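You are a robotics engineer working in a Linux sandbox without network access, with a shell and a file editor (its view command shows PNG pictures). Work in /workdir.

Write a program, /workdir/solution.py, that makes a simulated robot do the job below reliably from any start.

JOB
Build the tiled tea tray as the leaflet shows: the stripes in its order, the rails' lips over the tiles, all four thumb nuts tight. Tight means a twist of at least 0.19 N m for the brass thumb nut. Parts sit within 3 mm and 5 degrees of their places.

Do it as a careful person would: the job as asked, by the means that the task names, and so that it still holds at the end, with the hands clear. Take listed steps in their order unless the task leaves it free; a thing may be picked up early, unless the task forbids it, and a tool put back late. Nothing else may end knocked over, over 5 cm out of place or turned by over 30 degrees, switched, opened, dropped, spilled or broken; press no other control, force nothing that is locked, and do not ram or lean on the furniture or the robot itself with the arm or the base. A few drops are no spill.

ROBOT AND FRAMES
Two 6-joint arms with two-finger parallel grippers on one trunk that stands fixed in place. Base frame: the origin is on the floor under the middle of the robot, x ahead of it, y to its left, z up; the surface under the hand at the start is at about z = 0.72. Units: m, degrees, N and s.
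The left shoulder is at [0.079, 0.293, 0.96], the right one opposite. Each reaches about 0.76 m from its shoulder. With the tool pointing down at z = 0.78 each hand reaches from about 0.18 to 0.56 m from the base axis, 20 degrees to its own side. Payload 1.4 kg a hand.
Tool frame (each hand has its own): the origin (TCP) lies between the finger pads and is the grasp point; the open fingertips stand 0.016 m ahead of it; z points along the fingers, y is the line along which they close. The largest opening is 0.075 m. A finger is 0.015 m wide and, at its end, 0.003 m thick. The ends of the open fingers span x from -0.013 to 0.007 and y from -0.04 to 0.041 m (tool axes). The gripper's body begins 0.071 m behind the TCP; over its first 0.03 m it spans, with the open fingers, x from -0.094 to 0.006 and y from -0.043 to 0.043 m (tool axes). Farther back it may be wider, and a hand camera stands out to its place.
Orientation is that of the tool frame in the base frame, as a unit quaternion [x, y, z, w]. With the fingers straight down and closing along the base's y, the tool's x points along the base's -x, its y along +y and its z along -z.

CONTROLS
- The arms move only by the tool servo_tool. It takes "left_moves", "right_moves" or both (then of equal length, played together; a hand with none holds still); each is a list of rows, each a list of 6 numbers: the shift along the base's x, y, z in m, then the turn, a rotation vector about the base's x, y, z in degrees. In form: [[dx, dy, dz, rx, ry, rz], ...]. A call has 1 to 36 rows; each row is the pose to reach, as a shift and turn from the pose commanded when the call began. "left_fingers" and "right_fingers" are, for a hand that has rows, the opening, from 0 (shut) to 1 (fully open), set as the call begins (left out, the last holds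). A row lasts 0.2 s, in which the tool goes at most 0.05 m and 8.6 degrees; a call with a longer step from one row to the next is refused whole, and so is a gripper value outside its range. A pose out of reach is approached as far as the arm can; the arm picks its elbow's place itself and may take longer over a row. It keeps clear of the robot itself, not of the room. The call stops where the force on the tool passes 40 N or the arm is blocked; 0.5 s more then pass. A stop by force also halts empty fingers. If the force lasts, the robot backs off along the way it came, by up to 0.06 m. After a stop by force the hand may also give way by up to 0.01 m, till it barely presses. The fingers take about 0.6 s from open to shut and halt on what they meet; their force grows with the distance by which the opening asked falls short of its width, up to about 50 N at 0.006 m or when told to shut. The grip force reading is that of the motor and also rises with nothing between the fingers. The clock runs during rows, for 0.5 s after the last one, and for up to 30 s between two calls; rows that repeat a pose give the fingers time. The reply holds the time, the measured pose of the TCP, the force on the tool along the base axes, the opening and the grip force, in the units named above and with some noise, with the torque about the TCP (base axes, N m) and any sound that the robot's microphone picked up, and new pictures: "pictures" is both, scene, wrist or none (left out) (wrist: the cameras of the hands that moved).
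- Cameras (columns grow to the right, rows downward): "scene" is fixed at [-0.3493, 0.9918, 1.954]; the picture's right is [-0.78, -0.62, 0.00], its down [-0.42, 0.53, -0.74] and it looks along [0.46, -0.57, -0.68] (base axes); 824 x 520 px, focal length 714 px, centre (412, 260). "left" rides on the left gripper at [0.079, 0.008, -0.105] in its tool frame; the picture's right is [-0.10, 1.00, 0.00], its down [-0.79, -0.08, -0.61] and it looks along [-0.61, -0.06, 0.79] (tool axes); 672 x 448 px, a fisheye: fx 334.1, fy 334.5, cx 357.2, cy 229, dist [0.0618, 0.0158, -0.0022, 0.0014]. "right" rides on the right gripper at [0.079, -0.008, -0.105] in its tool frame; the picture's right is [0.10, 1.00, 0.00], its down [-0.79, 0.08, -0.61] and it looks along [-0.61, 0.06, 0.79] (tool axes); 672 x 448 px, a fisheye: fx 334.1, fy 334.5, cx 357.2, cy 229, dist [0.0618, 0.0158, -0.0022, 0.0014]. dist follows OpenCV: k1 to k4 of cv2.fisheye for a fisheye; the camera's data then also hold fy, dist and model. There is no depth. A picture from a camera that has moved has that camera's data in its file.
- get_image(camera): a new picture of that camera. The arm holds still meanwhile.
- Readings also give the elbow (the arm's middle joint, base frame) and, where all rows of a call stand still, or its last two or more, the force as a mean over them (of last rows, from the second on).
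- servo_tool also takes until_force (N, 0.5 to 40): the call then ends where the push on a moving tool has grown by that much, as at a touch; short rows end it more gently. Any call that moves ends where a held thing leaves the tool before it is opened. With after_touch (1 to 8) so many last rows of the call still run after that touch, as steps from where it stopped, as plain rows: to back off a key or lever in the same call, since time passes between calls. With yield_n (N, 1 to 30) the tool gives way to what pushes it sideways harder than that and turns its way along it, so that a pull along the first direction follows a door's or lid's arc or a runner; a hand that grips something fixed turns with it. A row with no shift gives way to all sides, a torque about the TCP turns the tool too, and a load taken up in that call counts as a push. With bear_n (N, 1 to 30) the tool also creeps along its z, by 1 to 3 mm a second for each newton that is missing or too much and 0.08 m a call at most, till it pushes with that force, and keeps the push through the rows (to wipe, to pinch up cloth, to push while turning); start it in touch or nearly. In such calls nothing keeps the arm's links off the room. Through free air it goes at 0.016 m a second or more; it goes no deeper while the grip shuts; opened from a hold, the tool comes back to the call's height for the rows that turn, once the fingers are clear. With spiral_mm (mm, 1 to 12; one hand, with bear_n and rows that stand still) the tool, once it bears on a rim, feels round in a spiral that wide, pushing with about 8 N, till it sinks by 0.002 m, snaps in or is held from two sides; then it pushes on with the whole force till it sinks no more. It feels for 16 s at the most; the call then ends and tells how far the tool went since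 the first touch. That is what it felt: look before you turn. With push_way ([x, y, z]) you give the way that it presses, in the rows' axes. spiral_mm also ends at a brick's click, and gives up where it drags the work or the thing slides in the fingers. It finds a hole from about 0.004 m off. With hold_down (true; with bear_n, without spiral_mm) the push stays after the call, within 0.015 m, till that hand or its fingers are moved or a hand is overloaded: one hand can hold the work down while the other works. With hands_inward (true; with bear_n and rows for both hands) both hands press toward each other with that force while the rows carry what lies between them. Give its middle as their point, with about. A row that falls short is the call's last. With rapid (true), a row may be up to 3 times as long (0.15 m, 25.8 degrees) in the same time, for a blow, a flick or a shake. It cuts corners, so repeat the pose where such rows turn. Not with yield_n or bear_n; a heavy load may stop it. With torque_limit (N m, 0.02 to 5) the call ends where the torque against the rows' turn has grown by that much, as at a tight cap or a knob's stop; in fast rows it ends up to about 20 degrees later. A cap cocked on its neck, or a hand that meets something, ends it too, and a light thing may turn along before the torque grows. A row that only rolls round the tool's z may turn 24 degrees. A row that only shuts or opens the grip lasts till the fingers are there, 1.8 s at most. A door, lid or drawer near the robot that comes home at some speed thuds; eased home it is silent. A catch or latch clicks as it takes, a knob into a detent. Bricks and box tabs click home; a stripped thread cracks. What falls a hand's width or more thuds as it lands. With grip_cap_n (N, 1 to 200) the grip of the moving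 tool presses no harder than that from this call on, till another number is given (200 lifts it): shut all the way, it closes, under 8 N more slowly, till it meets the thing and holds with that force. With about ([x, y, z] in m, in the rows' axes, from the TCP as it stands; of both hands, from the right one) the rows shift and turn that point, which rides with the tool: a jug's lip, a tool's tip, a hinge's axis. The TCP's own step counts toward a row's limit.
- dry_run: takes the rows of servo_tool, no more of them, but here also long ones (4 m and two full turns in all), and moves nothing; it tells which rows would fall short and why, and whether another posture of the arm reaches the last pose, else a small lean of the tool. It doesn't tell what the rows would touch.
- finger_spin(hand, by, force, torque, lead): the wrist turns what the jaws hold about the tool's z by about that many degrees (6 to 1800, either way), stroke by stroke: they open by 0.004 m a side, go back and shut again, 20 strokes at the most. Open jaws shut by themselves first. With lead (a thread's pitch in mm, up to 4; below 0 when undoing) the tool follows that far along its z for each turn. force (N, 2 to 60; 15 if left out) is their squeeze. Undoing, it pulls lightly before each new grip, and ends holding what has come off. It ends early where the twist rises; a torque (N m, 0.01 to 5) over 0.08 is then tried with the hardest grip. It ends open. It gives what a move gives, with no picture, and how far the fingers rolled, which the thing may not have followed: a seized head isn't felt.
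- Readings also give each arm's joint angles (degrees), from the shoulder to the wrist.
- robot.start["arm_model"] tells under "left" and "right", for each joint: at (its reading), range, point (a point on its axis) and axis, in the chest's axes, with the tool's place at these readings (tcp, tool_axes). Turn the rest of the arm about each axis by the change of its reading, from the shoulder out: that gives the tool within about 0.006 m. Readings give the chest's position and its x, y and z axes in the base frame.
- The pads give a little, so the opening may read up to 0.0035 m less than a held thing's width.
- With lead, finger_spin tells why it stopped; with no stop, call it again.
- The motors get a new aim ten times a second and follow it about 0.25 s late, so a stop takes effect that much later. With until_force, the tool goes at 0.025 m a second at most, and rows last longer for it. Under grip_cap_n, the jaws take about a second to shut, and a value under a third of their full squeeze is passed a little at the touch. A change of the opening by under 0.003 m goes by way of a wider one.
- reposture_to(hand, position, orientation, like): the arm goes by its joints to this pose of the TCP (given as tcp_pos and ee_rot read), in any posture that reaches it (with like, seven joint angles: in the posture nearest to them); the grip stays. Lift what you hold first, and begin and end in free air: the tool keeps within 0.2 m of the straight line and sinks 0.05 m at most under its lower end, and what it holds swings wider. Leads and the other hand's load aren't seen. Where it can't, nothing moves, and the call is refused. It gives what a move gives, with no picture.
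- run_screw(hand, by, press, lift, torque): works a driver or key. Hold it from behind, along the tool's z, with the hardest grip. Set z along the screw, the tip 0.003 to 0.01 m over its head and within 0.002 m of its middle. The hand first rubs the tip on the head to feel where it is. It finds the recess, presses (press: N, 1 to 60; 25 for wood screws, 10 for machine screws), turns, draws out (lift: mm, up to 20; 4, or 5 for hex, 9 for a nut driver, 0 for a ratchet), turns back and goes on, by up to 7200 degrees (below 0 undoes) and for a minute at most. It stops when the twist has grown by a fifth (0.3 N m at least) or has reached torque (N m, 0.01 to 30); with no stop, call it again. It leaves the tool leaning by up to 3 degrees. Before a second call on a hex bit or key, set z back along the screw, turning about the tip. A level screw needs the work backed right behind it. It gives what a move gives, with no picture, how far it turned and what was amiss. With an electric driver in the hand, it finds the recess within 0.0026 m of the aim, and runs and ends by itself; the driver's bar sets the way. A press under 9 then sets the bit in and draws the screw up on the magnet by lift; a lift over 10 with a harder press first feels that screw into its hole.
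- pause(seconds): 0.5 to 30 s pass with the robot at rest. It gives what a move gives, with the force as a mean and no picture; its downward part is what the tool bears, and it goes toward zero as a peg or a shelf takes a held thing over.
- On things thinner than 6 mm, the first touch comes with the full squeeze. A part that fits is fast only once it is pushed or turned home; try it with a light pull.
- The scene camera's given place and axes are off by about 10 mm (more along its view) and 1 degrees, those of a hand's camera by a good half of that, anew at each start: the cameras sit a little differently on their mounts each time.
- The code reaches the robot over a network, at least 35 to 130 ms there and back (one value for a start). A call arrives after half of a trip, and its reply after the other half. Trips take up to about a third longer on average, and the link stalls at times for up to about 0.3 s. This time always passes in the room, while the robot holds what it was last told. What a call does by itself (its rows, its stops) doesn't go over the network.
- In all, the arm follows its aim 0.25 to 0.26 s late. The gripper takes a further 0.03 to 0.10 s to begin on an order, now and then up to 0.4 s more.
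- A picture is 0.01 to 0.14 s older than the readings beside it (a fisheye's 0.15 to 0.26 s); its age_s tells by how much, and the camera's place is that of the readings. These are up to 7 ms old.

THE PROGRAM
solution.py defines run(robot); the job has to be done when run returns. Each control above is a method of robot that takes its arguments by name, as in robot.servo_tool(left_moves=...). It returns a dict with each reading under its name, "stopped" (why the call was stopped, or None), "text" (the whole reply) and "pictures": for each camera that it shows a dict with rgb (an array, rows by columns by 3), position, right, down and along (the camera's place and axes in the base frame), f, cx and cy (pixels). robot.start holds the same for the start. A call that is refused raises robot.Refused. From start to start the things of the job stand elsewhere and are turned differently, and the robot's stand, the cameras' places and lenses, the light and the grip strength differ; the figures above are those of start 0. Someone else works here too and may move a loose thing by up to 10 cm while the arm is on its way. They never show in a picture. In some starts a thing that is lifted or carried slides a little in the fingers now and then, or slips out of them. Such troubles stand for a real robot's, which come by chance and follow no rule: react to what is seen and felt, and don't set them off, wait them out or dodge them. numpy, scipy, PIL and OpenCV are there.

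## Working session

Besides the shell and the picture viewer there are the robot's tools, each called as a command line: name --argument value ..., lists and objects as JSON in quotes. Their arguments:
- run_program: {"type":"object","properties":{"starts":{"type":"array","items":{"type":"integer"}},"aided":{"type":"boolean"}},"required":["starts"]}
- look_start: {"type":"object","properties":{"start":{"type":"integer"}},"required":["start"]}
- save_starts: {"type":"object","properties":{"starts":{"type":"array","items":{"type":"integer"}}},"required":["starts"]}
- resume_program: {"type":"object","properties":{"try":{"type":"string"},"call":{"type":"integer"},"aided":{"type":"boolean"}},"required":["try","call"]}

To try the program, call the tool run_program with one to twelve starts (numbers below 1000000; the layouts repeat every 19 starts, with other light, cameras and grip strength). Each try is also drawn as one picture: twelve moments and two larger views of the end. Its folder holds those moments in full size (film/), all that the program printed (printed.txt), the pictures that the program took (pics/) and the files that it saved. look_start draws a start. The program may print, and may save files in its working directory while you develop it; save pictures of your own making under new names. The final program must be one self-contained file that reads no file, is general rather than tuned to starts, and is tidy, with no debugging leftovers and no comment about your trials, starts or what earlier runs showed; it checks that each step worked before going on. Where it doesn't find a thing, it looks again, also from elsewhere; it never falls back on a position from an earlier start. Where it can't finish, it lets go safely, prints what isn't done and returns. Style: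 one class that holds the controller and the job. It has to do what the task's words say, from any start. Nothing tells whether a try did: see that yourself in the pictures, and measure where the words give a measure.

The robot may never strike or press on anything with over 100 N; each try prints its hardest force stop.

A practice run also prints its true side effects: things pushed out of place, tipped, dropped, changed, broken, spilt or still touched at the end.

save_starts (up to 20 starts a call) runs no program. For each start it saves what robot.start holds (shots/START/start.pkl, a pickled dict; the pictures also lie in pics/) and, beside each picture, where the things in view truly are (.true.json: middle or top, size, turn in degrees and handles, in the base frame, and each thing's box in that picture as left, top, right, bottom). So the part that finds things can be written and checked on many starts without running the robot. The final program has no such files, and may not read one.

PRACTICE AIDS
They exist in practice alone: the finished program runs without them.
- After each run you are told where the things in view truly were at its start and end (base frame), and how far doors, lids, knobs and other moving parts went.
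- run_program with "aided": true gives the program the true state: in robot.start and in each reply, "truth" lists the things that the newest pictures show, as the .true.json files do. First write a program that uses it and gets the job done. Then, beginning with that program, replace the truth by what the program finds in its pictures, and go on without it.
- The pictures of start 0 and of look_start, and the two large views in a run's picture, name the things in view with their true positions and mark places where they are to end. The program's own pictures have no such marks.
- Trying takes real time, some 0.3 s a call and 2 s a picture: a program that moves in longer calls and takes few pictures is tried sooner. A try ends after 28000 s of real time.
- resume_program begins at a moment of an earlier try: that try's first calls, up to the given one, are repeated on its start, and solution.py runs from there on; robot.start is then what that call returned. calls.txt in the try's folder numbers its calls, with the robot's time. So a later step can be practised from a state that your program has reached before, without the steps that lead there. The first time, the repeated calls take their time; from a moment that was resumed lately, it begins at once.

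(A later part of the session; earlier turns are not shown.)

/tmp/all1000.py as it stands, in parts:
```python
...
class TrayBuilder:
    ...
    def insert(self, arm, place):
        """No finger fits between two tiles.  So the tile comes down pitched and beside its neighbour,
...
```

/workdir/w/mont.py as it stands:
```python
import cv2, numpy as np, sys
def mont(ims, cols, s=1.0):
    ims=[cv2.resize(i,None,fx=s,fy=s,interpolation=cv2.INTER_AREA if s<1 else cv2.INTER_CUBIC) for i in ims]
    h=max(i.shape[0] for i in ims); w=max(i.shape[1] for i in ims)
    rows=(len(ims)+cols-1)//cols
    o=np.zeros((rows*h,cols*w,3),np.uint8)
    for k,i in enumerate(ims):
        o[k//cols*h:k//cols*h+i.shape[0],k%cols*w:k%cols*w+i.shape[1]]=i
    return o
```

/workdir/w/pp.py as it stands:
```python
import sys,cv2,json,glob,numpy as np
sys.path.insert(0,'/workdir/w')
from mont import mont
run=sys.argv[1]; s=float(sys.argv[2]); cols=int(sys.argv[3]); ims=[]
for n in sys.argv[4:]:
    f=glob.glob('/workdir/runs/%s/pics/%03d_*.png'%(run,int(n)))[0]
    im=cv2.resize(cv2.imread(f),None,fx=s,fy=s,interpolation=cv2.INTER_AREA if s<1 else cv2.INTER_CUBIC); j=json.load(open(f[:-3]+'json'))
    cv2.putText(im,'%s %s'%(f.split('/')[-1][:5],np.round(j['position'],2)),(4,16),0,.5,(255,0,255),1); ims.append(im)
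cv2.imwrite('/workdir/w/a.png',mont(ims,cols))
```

View /workdir/w/a.png

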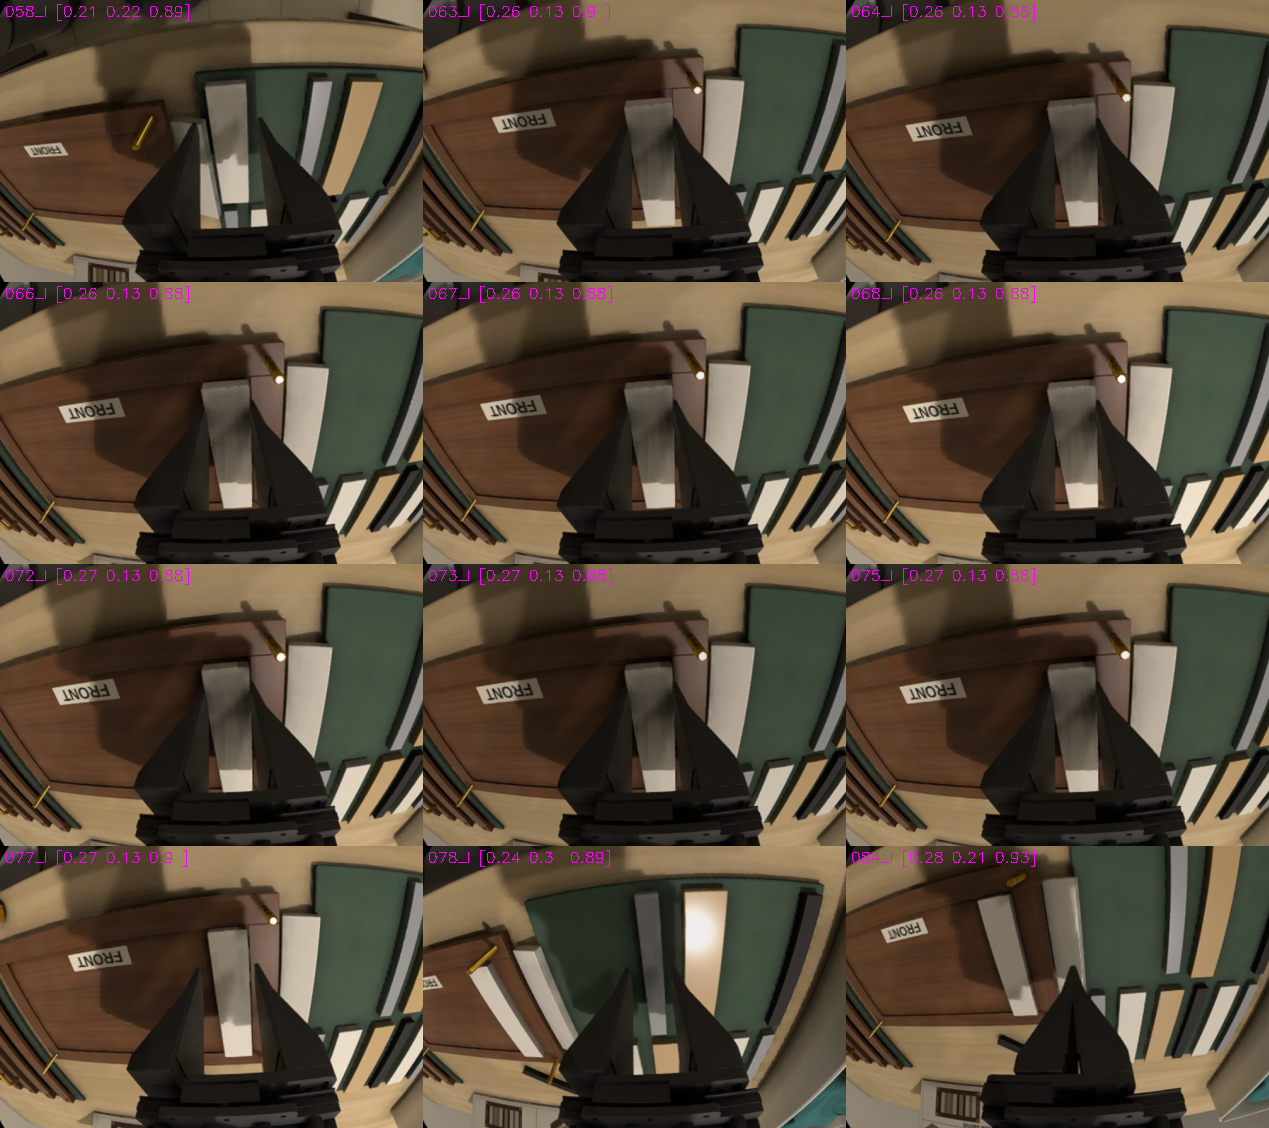

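```bash
cd /workdir; python w/pp.py 022_start158 0.48 4 87 90 91 93 108 110 111 117 118 120 126 127 128 130 131 132 139 140 144 145
```

```text
(no output)
```

View /workdir/w/a.png

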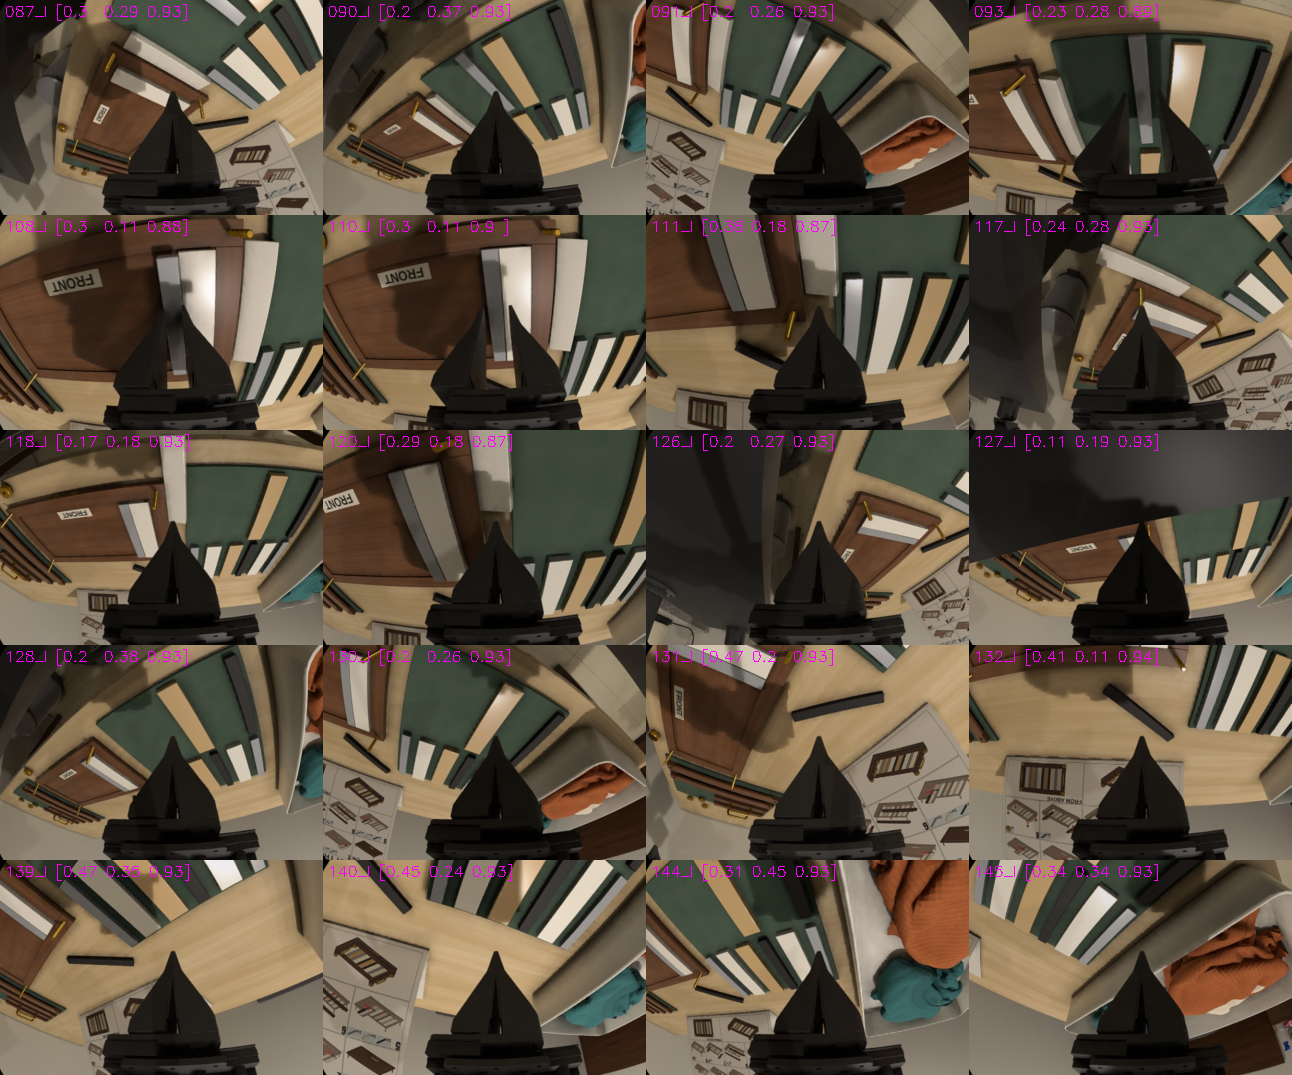

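```bash
cd /workdir; python w/pp.py 022_start158 0.95 2 117 118 444 472; python - <<'EOF'
import cv2,sys,numpy as np
sys.path.insert(0,'/workdir/w')
from mont import mont
ims=[]
for n in (154,155,156,157,159,160,161,162,163,164,165):
    im=cv2.imread('/workdir/runs/022_start%d/film.png'%n); h,w=im.shape[:2]
    a=np.ascontiguousarray(cv2.resize(im[int(h*.6):,:w//2],(426,266),interpolation=cv2.INTER_AREA)); cv2.putText(a,str(n),(5,20),0,.7,(0,255,255),2); ims.append(a)
cv2.imwrite('/workdir/w/b.png',mont(ims,3))
EOF
```

```text
(no output)
```

View /workdir/w/a.png

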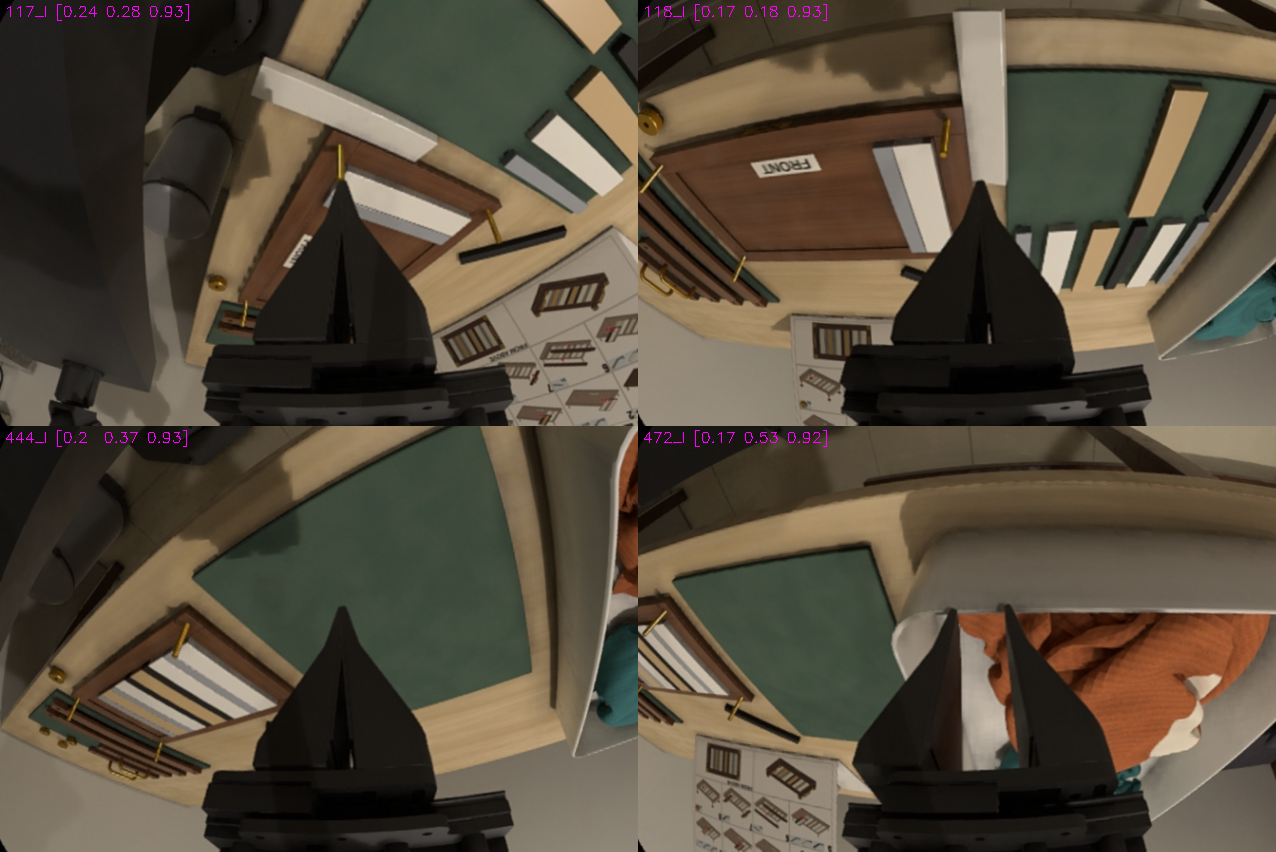

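View /workdir/w/b.png

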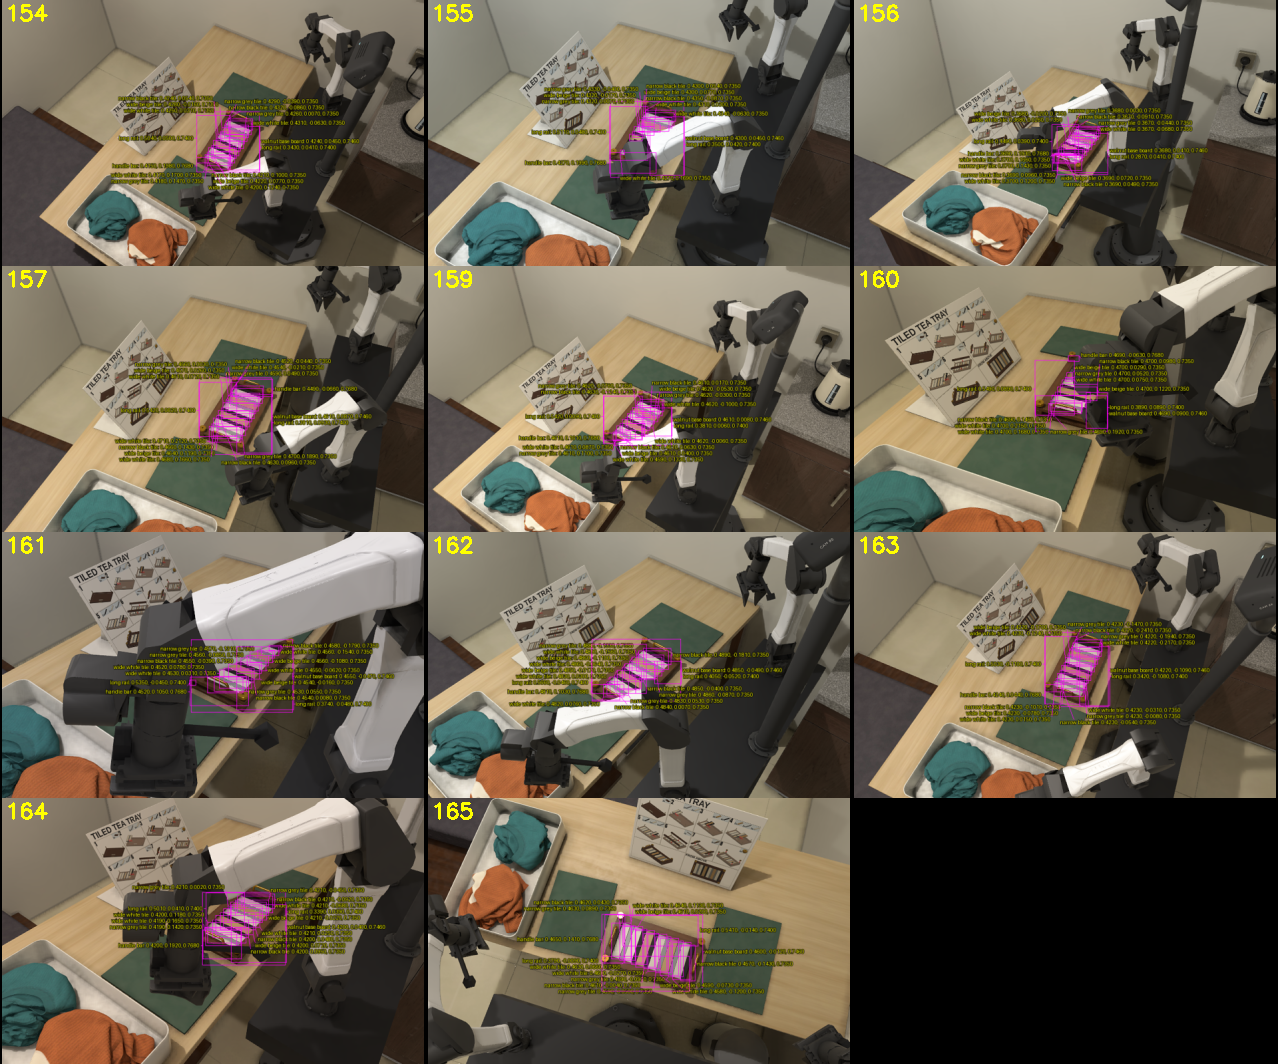

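```bash
cd /workdir; grep -H "RAKE" runs/019_*/log.txt runs/020_*/log.txt runs/021_*/log.txt | sed -E 's/runs.//; s/.log.txt: */ /; s/ +/ /g' | cut -c1-190
```

```text
019_start119 190 436.5 RAKE tile-black [727.7 232.4 720.0 -71.1] merit 11.13 [704.4 218.5 720.0 -47.1]
019_start125 229 552.3 RAKE tile-black [678.5 180.9 720.0 -77.4] merit 11.63 [667.4 177.4 720.0 -67.1]
019_start126 204 468.9 RAKE tile-black [707.7 337.0 720.0 -73.8] merit 10.97 [680.0 320.7 720.0 -45.2]
019_start134 95 238.7 RAKE tile-black [626.8 -38.7 728.0 -43.8] merit 11.57 [608.6 -21.3 728.0 -43.8]
019_start134 199 450.4 RAKE tile-white [710.8 -175.1 728.0 -43.9] merit 8.30 [650.3 -116.9 728.0 -43.9] [645.0 -123.0 728.0 -36.8]
019_start134 207 489.0 RAKE tile-white [656.1 -117.5 727.8 -45.5] merit 11.63 [648.5 -126.3 727.8 -35.3]
019_start134 226 562.1 RAKE tile-grey [739.4 -146.4 728.0 -43.8] merit 8.98 [724.5 -171.2 728.0 -18.1]
020_start130 279 1001.6 RAKE tile-beige [583.6 158.9 729.1 178.0] merit 11.13 [634.0 157.2 729.1 178.0]
020_start131 161 393.2 RAKE tile-grey [690.6 187.1 720.0 -80.0] merit 7.32 [705.2 104.4 720.0 -80.0] [671.1 86.9 720.0 -45.7]
020_start131 168 435.1 RAKE tile-grey [700.9 104.4 719.3 -85.2] merit 10.76 [665.3 90.0 719.3 -50.9]
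020_start131 217 566.8 RAKE tile-grey [767.0 349.7 720.0 74.0] merit 10.56 [731.0 375.9 720.0 34.0]
020_start133 151 351.4 RAKE tile-beige [661.0 249.1 720.0 85.4] merit 8.04 [667.8 332.8 720.0 85.4] [652.0 336.1 720.0 71.2]
020_start133 159 388.6 RAKE tile-beige [669.7 328.8 720.3 83.8] merit 11.48 [654.0 332.5 720.3 69.6]
020_start133 168 418.7 RAKE tile-beige [653.2 333.0 720.0 71.5] merit 11.13 [676.4 319.4 720.0 47.6]
020_start133 173 442.4 RAKE tile-beige [653.2 333.1 720.1 71.6] merit 11.13 [676.4 319.5 720.1 47.7]
020_start138 189 440.9 RAKE tile-black [728.4 228.9 720.0 -71.5] merit 11.13 [705.1 215.2 720.0 -47.4]
020_start951 113 279.9 RAKE tile-black [636.6 -54.5 728.0 -45.6] merit 11.57 [619.0 -36.5 728.0 -45.6]
020_start951 206 477.0 RAKE tile-white [716.5 -194.2 728.0 -45.7] merit 8.35 [712.1 -198.9 728.0 -40.0] [647.7 -144.9 728.0 -40.0]
020_start951 214 517.7 RAKE tile-white [712.1 -199.4 728.2 -40.2] merit 10.56 [648.0 -145.1 728.2 -40.2]
020_start951 230 606.0 RAKE tile-grey [746.1 -165.9 728.0 -45.3] merit 7.72 [730.6 -190.3 728.0 -19.6]
021_start144 261 550.4 RAKE tile-black [679.5 178.6 720.0 -77.4] merit 11.63 [668.4 175.1 720.0 -67.1]
021_start145 218 431.0 RAKE tile-black [707.0 338.2 720.0 -73.5] merit 10.97 [679.4 321.7 720.0 -44.9]
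021_start148 207 427.1 RAKE tile-white [714.0 86.5 720.0 -91.8] merit 10.56 [672.0 72.7 720.0 -52.0]
021_start150 148 332.7 RAKE tile-grey [694.0 177.2 720.0 -80.9] merit 7.32 [707.3 94.2 720.0 -80.9] [672.9 77.3 720.0 -46.6]
021_start150 155 361.3 RAKE tile-grey [701.9 94.7 719.2 -86.1] merit 10.76 [666.1 80.9 719.2 -51.8]
021_start150 214 494.4 RAKE tile-grey [773.0 338.3 720.0 73.0] merit 10.47 [737.5 365.2 720.0 32.9]
021_start152 153 330.4 RAKE tile-beige [663.6 241.8 720.0 84.9] merit 6.48 [682.4 237.3 720.0 67.8] [668.3 245.1 720.0 53.6]
021_start152 160 356.1 RAKE tile-beige [664.6 241.4 720.0 84.3] merit 6.62 [683.2 236.7 720.0 67.2] [669.3 244.8 720.0 53.0]
021_start152 167 382.6 RAKE tile-beige [686.5 236.7 719.7 67.1] merit 9.07 [672.6 244.7 719.7 52.9] [682.0 235.9 719.7 41.5]
021_start152 177 409.3 RAKE tile-beige [670.4 243.4 719.5 55.0] merit 11.59 [680.2 235.0 719.5 43.6]
021_start152 184 432.2 RAKE tile-beige [670.2 243.5 719.5 54.8] merit 11.59 [679.9 235.1 719.5 43.4]
021_start153 89 207.1 RAKE tile-black [634.1 -51.9 728.0 -45.3] merit 11.57 [616.4 -34.0 728.0 -45.3]
021_start153 197 400.1 RAKE tile-white [715.1 -190.9 728.0 -45.5] merit 8.35 [710.7 -195.7 728.0 -39.8] [646.2 -141.9 728.0 -39.8]
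021_start153 206 425.3 RAKE tile-white [709.0 -196.2 728.2 -40.2] merit 10.56 [644.8 -142.0 728.2 -40.2]
021_start153 222 480.1 RAKE tile-grey [748.2 -162.4 728.0 -46.7] merit 8.87 [731.0 -189.5 728.0 -18.1]
```

```bash
cd /workdir && ls && wc -l src/*.py && cat src/g_handling.py
```

```text
build.py
cache
pics
runs
shots
solution.py
solution_022.py
src
src_017
src_019
src_020
src_021
src_022
src_ctx5
src_pre_tidy
start0
w
    92 src/a_geometry.py
   112 src/b_kit.py
   380 src/c_vision.py
   122 src/d_arm.py
   552 src/e_search.py
   213 src/e_touch.py
   331 src/f_controller.py
   408 src/g_handling.py
   504 src/h_job.py
   109 src/z_dev.py
  2823 total

    # ------------------------------------------------------------ looking

    def others(self, *parts):
        """Everything that the hand could meet, apart from those parts."""
        held = [arm.held for arm in self.arms.values()]
        return without(self.things() + self.mats + self.clutter + self.snags, *parts, *held)

    def over_board(self, pose, margin=0.0):
        return (np.abs(apply(inverse(self.board.pose), pose[:3, 3])[:2]) < self.board.size[:2] / 2 + margin).all()

    def look(self, arm, reply=None, focus=None, at_board=None, firm=False):
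        """Corrects the tool's pose on a picture, and measures the held part and the parts nearby.
        The focus is a part that may lie a few millimetres off; its merit is noted.  A firm look
        keeps close to the last one that wasn't, as it must where the hand's load hides much."""
        reply = reply or self.move(arm, rest=2, picture=True)
        old = self.tool(arm)  #dbg
        arm.fix = arm.sure_fix if firm else np.eye(4)
        view, tool = self.view_of(arm, reply), self.tool(arm)
        if arm.held:
            self.fit_held(arm, view)
            mask_part(view, arm.held)
        if at_board is None:
            at_board = firm or self.over_board(focus.pose if focus else tool, 0.01)
        pivot = np.r_[tool[:2, 3], TABLE + 0.02]
        around = [thing for thing in without(self.things(), arm.held)
                  if norm(thing.pose[:3, 3] - pivot) < 0.2 + thing.size[0] / 2 + (thing is self.board)]
        near = [thing for thing in around if self.over_board(thing.pose) == at_board]
        anchors = [thing for thing in near if thing.play < 0.5 or not at_board]
        freedom = freedom_of(1, 1, 0.4, 0.12, 0.12, 0.15) if firm else freedom_of(2, 2, 1.2, 0.3, 0.3, 0.4)
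        camera = movable(view, freedom, pivot)
        share = register(view, anchors, around, freedom, pivot, 8 if firm else 12)
        if firm and share is not None and share < 0.42:
            dbg('firm look fails', share)  #dbg
            return self.look(arm, at_board=True)
        if at_board and not firm and share is not None:
            self.follow_board(view, camera[3], share, anchors, around, pivot)
        if focus:
            focus.merit = fit_loose([view], focus, self.others(focus), without(around, focus), 2.0, 12)
            settle_part(focus, self.others(focus))
        unsure = [part for part in near if part.play > 0]
        free = [movable(part, part_freedom(part)) for part in unsure]
        polish([view], near, [camera, *free], without(around, *near), (2.0, 1.3, 1.0))
        for part, _, _, before in free:
            if part is not focus and (part.play < 0.5 or clearness([view], part, without(around, part)) < 0.5):
                part.pose = before
        arm.fix = view.pose @ inverse(true_tool(arm.foot, arm.errors, arm.read) @ arm.mount)
        arm.sure_fix = arm.sure_fix if firm else arm.fix
        if arm.held:
            arm.held.pose = self.tool(arm) @ arm.grip
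        dbg_look(self, arm, view, old, focus, around, share, firm)  #dbg
        return view

    def follow_board(self, view, expected, share, anchors, around, pivot):
        """A view that is farther from its expected pose than the arm errs means that the board has slid."""
        random = np.random.default_rng(0)
        for _ in range(8):
            if share < 0.54:
                start = nudged(expected, freedom_of(5, 5, 2, 0.5, 0.5, 1) @ random.normal(size=6), pivot)
                wide = Record(**dict(vars(view), pose=start))
                register(wide, anchors, around, freedom_of(6, 6, 2, 0.5, 0.5, 2), pivot, 30)
                better = register(wide, anchors, around, freedom_of(2, 2, 2, 0.6, 0.6, 0.6), pivot, 6) or 0.0
                dbg('wide register', share, better)  #dbg
                if better > max(share + 0.08, 0.45):
                    view.pose, share = wide.pose, better
        if share < 0.38:
            self.lost = self.board
            raise RuntimeError('the board is not where it was')
        step = difference(expected, view.pose, pivot) * (1, 1, 0, 0, 0, 1)
        if share > 0.5 and (norm(step[:2]) > 0.004 or abs(step[5]) > DEG):
            dbg('board slid', mmdeg(step))  #dbg
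            slide = nudged(np.eye(4), 0.8 * step, pivot)
            view.pose = slide @ view.pose
            self.shift_board(slide)

    def shift_board(self, motion):
        """Notes that the board has moved, with all that lies on it."""
        for thing in [thing for thing in self.things() if self.over_board(thing.pose)]:
            thing.pose = motion @ thing.pose

    def fit_held(self, arm, view):
        """Measures how the held part sits in the fingers: as it was gripped, or else as it has slid."""
        part, tool = arm.held, self.tool(arm)
        pivot, turns, tries = apply(tool, (0, 0, TIP - 0.003)), part.kind != 'nut', []
        for grip, slide, swing, reach in ((arm.first_grip, 1.2, 1.0, 9), (arm.grip, 5.0, 5.0, 24)):
            part.pose = tool @ grip
            freedom = freedom_of(slide, 0.3, 0.4 * slide, 0, swing, 0.4 * turns, axes=part.pose)
            shift_to_edges([view], part, [], freedom, reach, pivot)
            freedom = freedom_of(1.2, 0.3, 0.5, 0.2, 0.8, 0.4 * turns, axes=part.pose)
            polish([view], [part], [movable(part, freedom, pivot)])
            tries.append((clearness([view], part, []) - 0.08 * len(tries), part.pose))
            if tries[0][0] > 0.65:
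                break
        part.merit, part.pose = max(tries, key=lambda attempt: attempt[0])
        arm.grip = inverse(tool) @ part.pose

    # ------------------------------------------------------------ planning

    def strain(self, arm, part, pose, grips, play=None):
        """What each grip costs the arm on the part at that pose (infinite where it can't be had), and
        the best turn of the part for it.  With a play, the open hand must also stay clear of things."""
        turns = symmetries(part)
        tools = pose @ turns[:, None] @ grips
        room = np.minimum(self.room(arm, tools), self.room(arm, raised(tools, HOVER)) + 3 * DEG)
        roll = self.postures(arm, tools)[0][..., 5]
        costs = np.maximum(1 - room / (12 * DEG), 0) * 2 + (roll / 2) ** 2 + (self.stretch(arm, tools) / (8 * DEG)) ** 2
        costs[room < 1.5 * DEG] = np.inf
        if play:
            turn, grip = np.nonzero(np.isfinite(costs))
            clear = grips_clear(part, pose @ turns[turn], grips[grip], play, self.others(part))
            costs[turn, grip] += np.where(clear, 0, np.inf)
        return costs.min(0), turns[costs.argmin(0)]

    def carries(self, arm, part, start, goal, grips, careful=True):
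        """The cheapest way for the arm to take the part from one pose to another, or None."""
        costs, turns = self.strain(arm, part, start, grips.poses, careful * PLAY)
        good = np.flatnonzero(np.isfinite(costs))
        if not len(good):
            return None
        more, last = self.strain(arm, part, goal, grips.ends[good], careful * PLAY / 2)
        total = grips.costs[good] + costs[good] + more
        best = total.argmin()
        if np.isinf(total[best]):
            return None
        return Record(arm=arm, cost=total[best], turn=turns[good[best]], last=last[best],
                      grip=grips.poses[good[best]], hold=grips.holds[good[best]])

    def cheapest(self, part, start, goal, grips, careful=True):
        plans = [self.carries(arm, part, start, goal, grips, careful) for arm in self.workers]
        return min(filter(None, plans), key=lambda plan: plan.cost, default=None)

    def staging_spots(self, part):
        """Level poses on the board where the part may be put down for a new grip."""
        things, spots = self.others(part), []
        yaws = (0,) if part.kind == 'nut' else np.arange(0, 2 * np.pi / len(symmetries(part)), 15 * DEG)
        for u, v, yaw in itertools.product(np.arange(-0.1, 0.11, 0.025), (-0.035, 0, 0.035), yaws):
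            spot = level_spot(part, *apply(self.board.pose, (u, v, 0))[:2], yaw_of(self.board.pose) + yaw, things)
            if spot is not None and spot[2, 3] < TABLE + FLOOR + TILE_HEIGHT + 0.002:
                spots.append(spot)
        return spots

    def plan_carry(self, part, goal):
        """The next carry on the part's way to the goal: there at once, or to a spot for a new grip.
        A tipped part is rolled there so far that it will fall on its underside."""
        grips = grips_on(part)
        square = some_grips(grips, grips.square)
        if part.kind == 'tile':
            square.ends = np.array([dip(pose) @ pose for pose in square.poses])
        direct = None if leans(part) or part.tipped else self.cheapest(part, part.pose, goal, square)
        if direct:
            direct.spot = None
            if direct.cost < 4.5:
                return direct
        strains = [self.strain(arm, part, part.pose, grips.poses, PLAY)[0] for arm in self.workers]
        costs = np.min(strains, 0) + grips.costs
        order = np.argsort(costs)[:min(np.isfinite(costs).sum(), 80)]
        if not len(order):
            return None
        first, routes = some_grips(grips, order), []
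        roll = raised(about(0, 55 * DEG), 0.003 + 0.4 * part.size[1]) if part.tipped else np.eye(4)
        for spot in self.staging_spots(part):
            legs = [self.cheapest(part, part.pose, spot @ roll, first, False),
                    self.cheapest(part, spot, goal, square, False)]
            if all(legs):
                routes.append((legs[0].cost + legs[1].cost + 6 * norm((spot - self.board.pose)[:2, 3]), spot))
        for cost, spot in sorted(routes, key=lambda route: route[0])[:20]:
            if direct and direct.cost < cost + 2.5:
                break
            plan = self.cheapest(part, part.pose, spot @ roll, first)
            if plan and self.cheapest(part, spot, goal, square):
                plan.spot = spot @ roll
                return plan
        return direct

    # ------------------------------------------------------------ picking and putting

    def hover(self, part, plan):
        """Brings the open hand over the part and measures it.  Tells whether the plan still holds."""
        before, goal = part.pose, raised(part.pose @ plan.turn @ plan.grip, HOVER)
        self.look(plan.arm, self.travel(plan.arm, goal, gap=opening(part, plan.grip), rest=3, picture=True), part)
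        if part.merit < 0.35:
            self.lost = part
            raise RuntimeError(f'the {part.kind} is not where it was')
        step, pose = difference(part.pose, before), raised(part.pose @ plan.turn, MM)
        clear = grips_clear(part, pose[None], plan.grip[None], PLAY - MM / 2, self.others(part))[0]
        return clear and norm(step[:3]) < 0.007 and norm(step[3:]) < 8 * DEG

    def descend(self, arm, grasp, depth):
        """Lowers the open hand to the grasp.  Tells whether it gets deep enough: the fingers may
        come to rest on the ground a little early, but not on the top of anything."""
        self.move(arm, raised(grasp, 0.012), grasp, pace=0.4, rest=2)
        for _ in range(3):
            step = difference(grasp, self.tool(arm))
            resting = difference(arm.read, arm.command)[2] > 0.0035 and arm.force[2] > 6
            if resting or norm(step[:2]) < 0.0015 and abs(step[2]) < 0.0006:
                break
            self.correct(arm, grasp)
        return depth + difference(grasp, self.tool(arm))[2] > 0.0015

    def pick(self, part, plan):
        """Grips the part below the hand as planned, and lifts it clear."""
        arm, width, grasp = plan.arm, grip_width(part), part.pose @ plan.turn @ plan.grip
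        tips = apply(grasp, [(0, way * arm.gap / 2, TIP) for way in (-1, 1)])
        along = apply(inverse(part.pose), tips)[:, 0].mean()
        top = apply(part.pose, (along, 0, part.size[2] / 2))[2] + part.size[2] / 2
        if not self.descend(arm, grasp, top - tips[:, 2].mean()):
            self.lost = part
            self.snags += [block('snag', rigid(tip), [box(0.003, 0.003, 0, 0.004)]) for tip in tips]
            raise RuntimeError(f'something beside the {part.kind} is in the way of the fingers')
        self.move(arm, gap=0, rest=3)
        dbg('gripped', name_of(part), 'gap', arm.gap / MM, 'of', width / MM)  #dbg
        if not width - 0.004 < arm.gap < width + 0.012:
            self.lost = part
            raise RuntimeError(f'the fingers missed the {part.kind}')
        planned = inverse(plan.turn @ plan.grip)
        slip = difference(inverse(self.tool(arm)) @ part.pose, planned) * (1, 0, 1, 0, 1, 0)
        arm.first_grip = nudged(inverse(plan.turn @ plan.hold), slip)
        arm.held, arm.grip, arm.picked_at = part, arm.first_grip, self.tool(arm)
        part.place, part.play, part.sure, self.snags = None, 1.5, True, []
        self.move(arm, raised(self.tool(arm), 0.015), pace=0.25)

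    def offer(self, arm, place, height=0.0):
        """The tool's pose that holds the part so high over a place on the board."""
        return raised(self.board.pose @ place @ inverse(arm.grip), height)

    def miss(self, part, place, height=0.0):
        """How far a part is from so high over its place: shifts and turns along its own axes."""
        return difference(inverse(raised(self.board.pose @ place, height)) @ part.pose, np.eye(4))

    def bring(self, arm, place, height):
        """Carries the held part to so high over the place, and looks."""
        self.look(arm, self.travel(arm, self.offer(arm, place, height), rest=3, picture=True), at_board=True)
        if arm.held.merit < 0.25:
            raise RuntimeError(f'the {arm.held.kind} sits askew in the fingers')

    def hold_at(self, arm, place, height, pace=0.3):
        """Takes the held part a short way, to so high over the place, and looks."""
        self.look(arm, self.move(arm, self.offer(arm, place, height), pace=pace, rest=3, picture=True), firm=True)

    def line_up(self, arm, place, height, tolerances, tries=6):
        """Brings the held part from nearly to just so high over the place.  Tells whether it comes
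        within about the tolerances (mm along, across and up)."""
        lever = arm.held.size[0] / 2 * (arm.held.kind != 'nut')
        for index in range(tries + 1):
            off = np.abs(self.miss(arm.held, place, height))
            dbg('line_up', mmdeg(self.miss(arm.held, place, height)))  #dbg
            at_ends = off[:3] + lever * np.array([0, 0.7 * off[5], 0.5 * off[4]])
            if (at_ends < np.multiply(tolerances, MM + index * MM / 7)).all():
                return True
            if index == tries or index > 1 and norm(difference(arm.read, arm.command)[:2]) > 0.009:
                return False
            self.look(arm, self.correct(arm, self.offer(arm, place, height), picture=True), firm=True)

    def release(self, arm, place, play=PLAY, rise=HOVER):
        """Lets go over the place, lifts the hand and measures where the part has come to lie."""
        part, arm.held = arm.held, None
        self.move(arm, gap=grip_width(part) + 2 * play, rest=2)
        part.pose = flat_pose(*part.pose[:2, 3], TABLE + place[2, 3], yaw_of(part.pose))
        here = self.tool(arm)
        above = self.lifted(arm, here, here[2, 3] + rise)
        reply = self.move(arm, raised(here, 0.008), above, pace=0.5, rest=3, picture=True)
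        self.look(arm, reply, part, at_board=True)

    def stage(self, arm, place):
        """Lays the held part down on the board; it is let go a little higher if its pose is in doubt."""
        self.look(arm, self.travel(arm, self.offer(arm, place, 0.018), rest=3, picture=True), at_board=True)
        doubt = arm.held.kind == 'nut' or arm.held.merit < 0.3 or self.room(arm, self.offer(arm, place)) < 0
        if doubt:
            arm.grip = arm.first_grip
        self.move(arm, self.offer(arm, place, 0.003 if doubt else 0.0005), pace=0.2, rest=2, may_stop=True)
        self.release(arm, place)

    def tip_over(self, arm, pose):
        """Lets go of the held part in that rolled pose, and draws the fingers out from under it."""
        part, goal = arm.held, pose @ inverse(arm.grip)
        self.travel(arm, raised(goal, 0.012), rest=3)
        self.move(arm, goal, pace=0.2, rest=2, may_stop=True)
        arm.held, back = None, goal @ rigid((0, 0, -0.022))
        self.move(arm, gap=grip_width(part) + 0.006, rest=2)
        self.move(arm, back, raised(back, HOVER), pace=0.3)

    def advance(self, part, place, height):
        """One step toward holding the part so high over its place on the board.  If it is the last,
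        returns the arm and the place, turned as the part will lie."""
        plan = self.plan_carry(part, raised(self.board.pose @ place, height))
        if plan is None:
            self.make_reachable(part)
        elif self.hover(part, plan):
            dbg_plan(part, plan)  #dbg
            turn = plan.last @ inverse(plan.turn)
            self.pick(part, plan)
            if plan.spot is None:
                return plan.arm, place @ turn
            if part.tipped:
                self.tip_over(plan.arm, plan.spot @ turn)
            else:
                self.stage(plan.arm, inverse(self.board.pose) @ plan.spot @ turn)
            if part.tipped or part.kind == 'nut' and part.merit < 0.68:
                self.find_again(part)
        return None

    def make_reachable(self, part):
        """Rakes a part that no hand can grip, or else takes a nearer neighbour out of the way."""
        if self.rake(part):
            return
        around = apply(part.pose, footprint(part, 0.035))
        neighbours = [other for other in self.parts if other.place is None and other.kind == part.kind
                      and self.remoteness(other) < self.remoteness(part)
                      and ground_height(around, [other]).max() > TABLE]
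        if not neighbours:
            self.lost = part
            raise RuntimeError(f'the {part.kind} is out of reach')
        other = neighbours[0]
        plan = self.cheapest(other, other.pose, raised(other.pose, HOVER), some_grips(grips_on(other), slice(None)))
        if plan is None:
            self.make_reachable(other)
        elif self.hover(other, plan):
            self.pick(other, plan)
            self.put_aside(plan.arm)

    def fetch(self, name, place, height=0.0):
        """Gets a part of that kind and colour into a hand, as advance() tells it."""
        for _ in range(14):
            holding = self.advance(self.choose(*name), place, height)
            if holding:
                return holding
        raise RuntimeError(f'no grip on the {name[0]} serves')

    # ------------------------------------------------------------ pushing

    def ease(self, part, pose, grips):
        """How far from its limits an arm stays in the best grip that it has room for on the part there."""
        poses = np.repeat(pose @ symmetries(part), len(grips), 0)
        grips = np.tile(grips, (len(symmetries(part)), 1, 1))
        room = np.max([self.room(arm, poses @ grips) for arm in self.workers
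                       if arm is self.nearest_arm(pose) or self.distance(arm, pose) < 0.7], 0)
        best = np.argsort(-room)[:min(100, (room > 0).sum())]
        return room[best[grips_clear(part, poses[best], grips[best], PLAY, self.others(part))]].max(initial=0.0)

    def rake(self, part):
        """Makes the first of up to three pushes after which the part can be gripped, if there are such."""
        grips, things = grips_on(part).poses, self.others(part)
        offsets = np.abs(grips @ (0, 0, TIP, 1))[:, 0]
        grips = grips[offsets > offsets.max() - 0.012]
        best, needed = None, min(self.ease(part, part.pose, grips), 5 * DEG) - DEG
        for levels in ([(0.3, 0.6, 1)], [(0.5, 1)] * 2, [(1,), (1,), (0.5, 1)]):
            routes = [[]]
            for shares in levels:
                routes = [route + [push] for route in routes
                          for push in pushes_on(part, route[-1].pose if route else part.pose, things, shares)
                          if route or self.plan_push(part, *push.stroke)]
            rated = [(min(self.ease(part, route[-1].pose, grips), 14 * DEG)
                      - sum(2 * DEG + 0.3 * push.stroke[2] for push in route), route) for route in routes]
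            for merit, route in sorted(rated, key=lambda pair: -pair[0]):
                if merit > needed and all(self.plan_push(part, *push.stroke) for push in route[1:]):
                    best, needed = route, merit
            if best and needed > 4 * DEG:
                break
        if best:
            dbg('RAKE', name_of(part), where(part.pose), 'merit', needed / DEG, *[where(push.pose) for push in best])  #dbg
            self.push(part, *best[0].stroke)
            part.pose = best[0].pose
            self.find_again(part)
        return bool(best)

    def plan_push(self, part, point, way, distance, tip_height):
        """The cheapest arm and tool pose with which to push the part from that point, or None."""
        poses, costs = push_poses(point, way, tip_height)
        path = [rigid(way * along + UP * up)
                for along, up in ((-PLAY, 0), (distance, 0), (distance / 2, 0), (-PLAY, 0.016))]
        plans = []
        for arm in self.workers:
            room = np.min([self.room(arm, shift @ poses) for shift in path], 0)
            total = np.where(room > DEG, costs + 2 * np.maximum(1 - room / (12 * DEG), 0), np.inf)
            good = np.argsort(total)[:min(40, np.isfinite(total).sum())]
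            for shift in path[:3]:
                good = good[hand_clear(shift @ poses[good], 0.0, self.others(part))]
            plans += [Record(arm=arm, pose=poses[index], cost=total[index]) for index in good[:1]]
        return min(plans, key=lambda plan: plan.cost, default=None)

    def push(self, part, point, way, distance, tip_height, tries=3):
        """Pushes a part with the shut fingers, harder with each try and without bearing down on it.
        The point is on its upper edge.  Returns how far the fingers have pushed."""
        plan = self.plan_push(part, point, way, distance, tip_height)
        if plan is None:
            raise RuntimeError(f'the fingers can not get at the {part.kind}')
        arm, seen = plan.arm, part.pose
        dbg('PUSH', name_of(part), arm.side, point * 1000, way, distance / MM, 'cost', plan.cost)  #dbg

        def at(along, up=0.0):
            moved = (apply(part.pose @ inverse(seen), point) - point) * (1, 1, 0)
            return rigid(moved + way * along + UP * up) @ plan.pose

        reply = self.travel(arm, at(-PLAY, 0.016), gap=0, rest=3, picture=True)
        self.look(arm, reply, part if part.play > 0.5 else None, self.over_board(part.pose, 0.01))
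        if 0 < part.merit < 0.2 and part.place is None:
            self.lost = part
            raise RuntimeError(f'the {part.kind} is not where it was')
        self.move(arm, at(-PLAY), pace=0.25, rest=2)
        self.correct(arm, at(-PLAY))
        self.move(arm, at(distance), pace=0.15, rest=2)
        for index in range(tries + 1):
            pushed = difference(self.tool(arm), at(0))[:3] @ way
            if index == tries or pushed > distance - MM or norm(arm.force) > MOST_PUSH:
                break
            self.correct(arm, at(distance, max(arm.force[2] - 3, 0) / STIFFNESS))
        self.move(arm, at(pushed - 0.004), at(pushed - 0.006, 0.016), pace=0.3)
        return pushed
```

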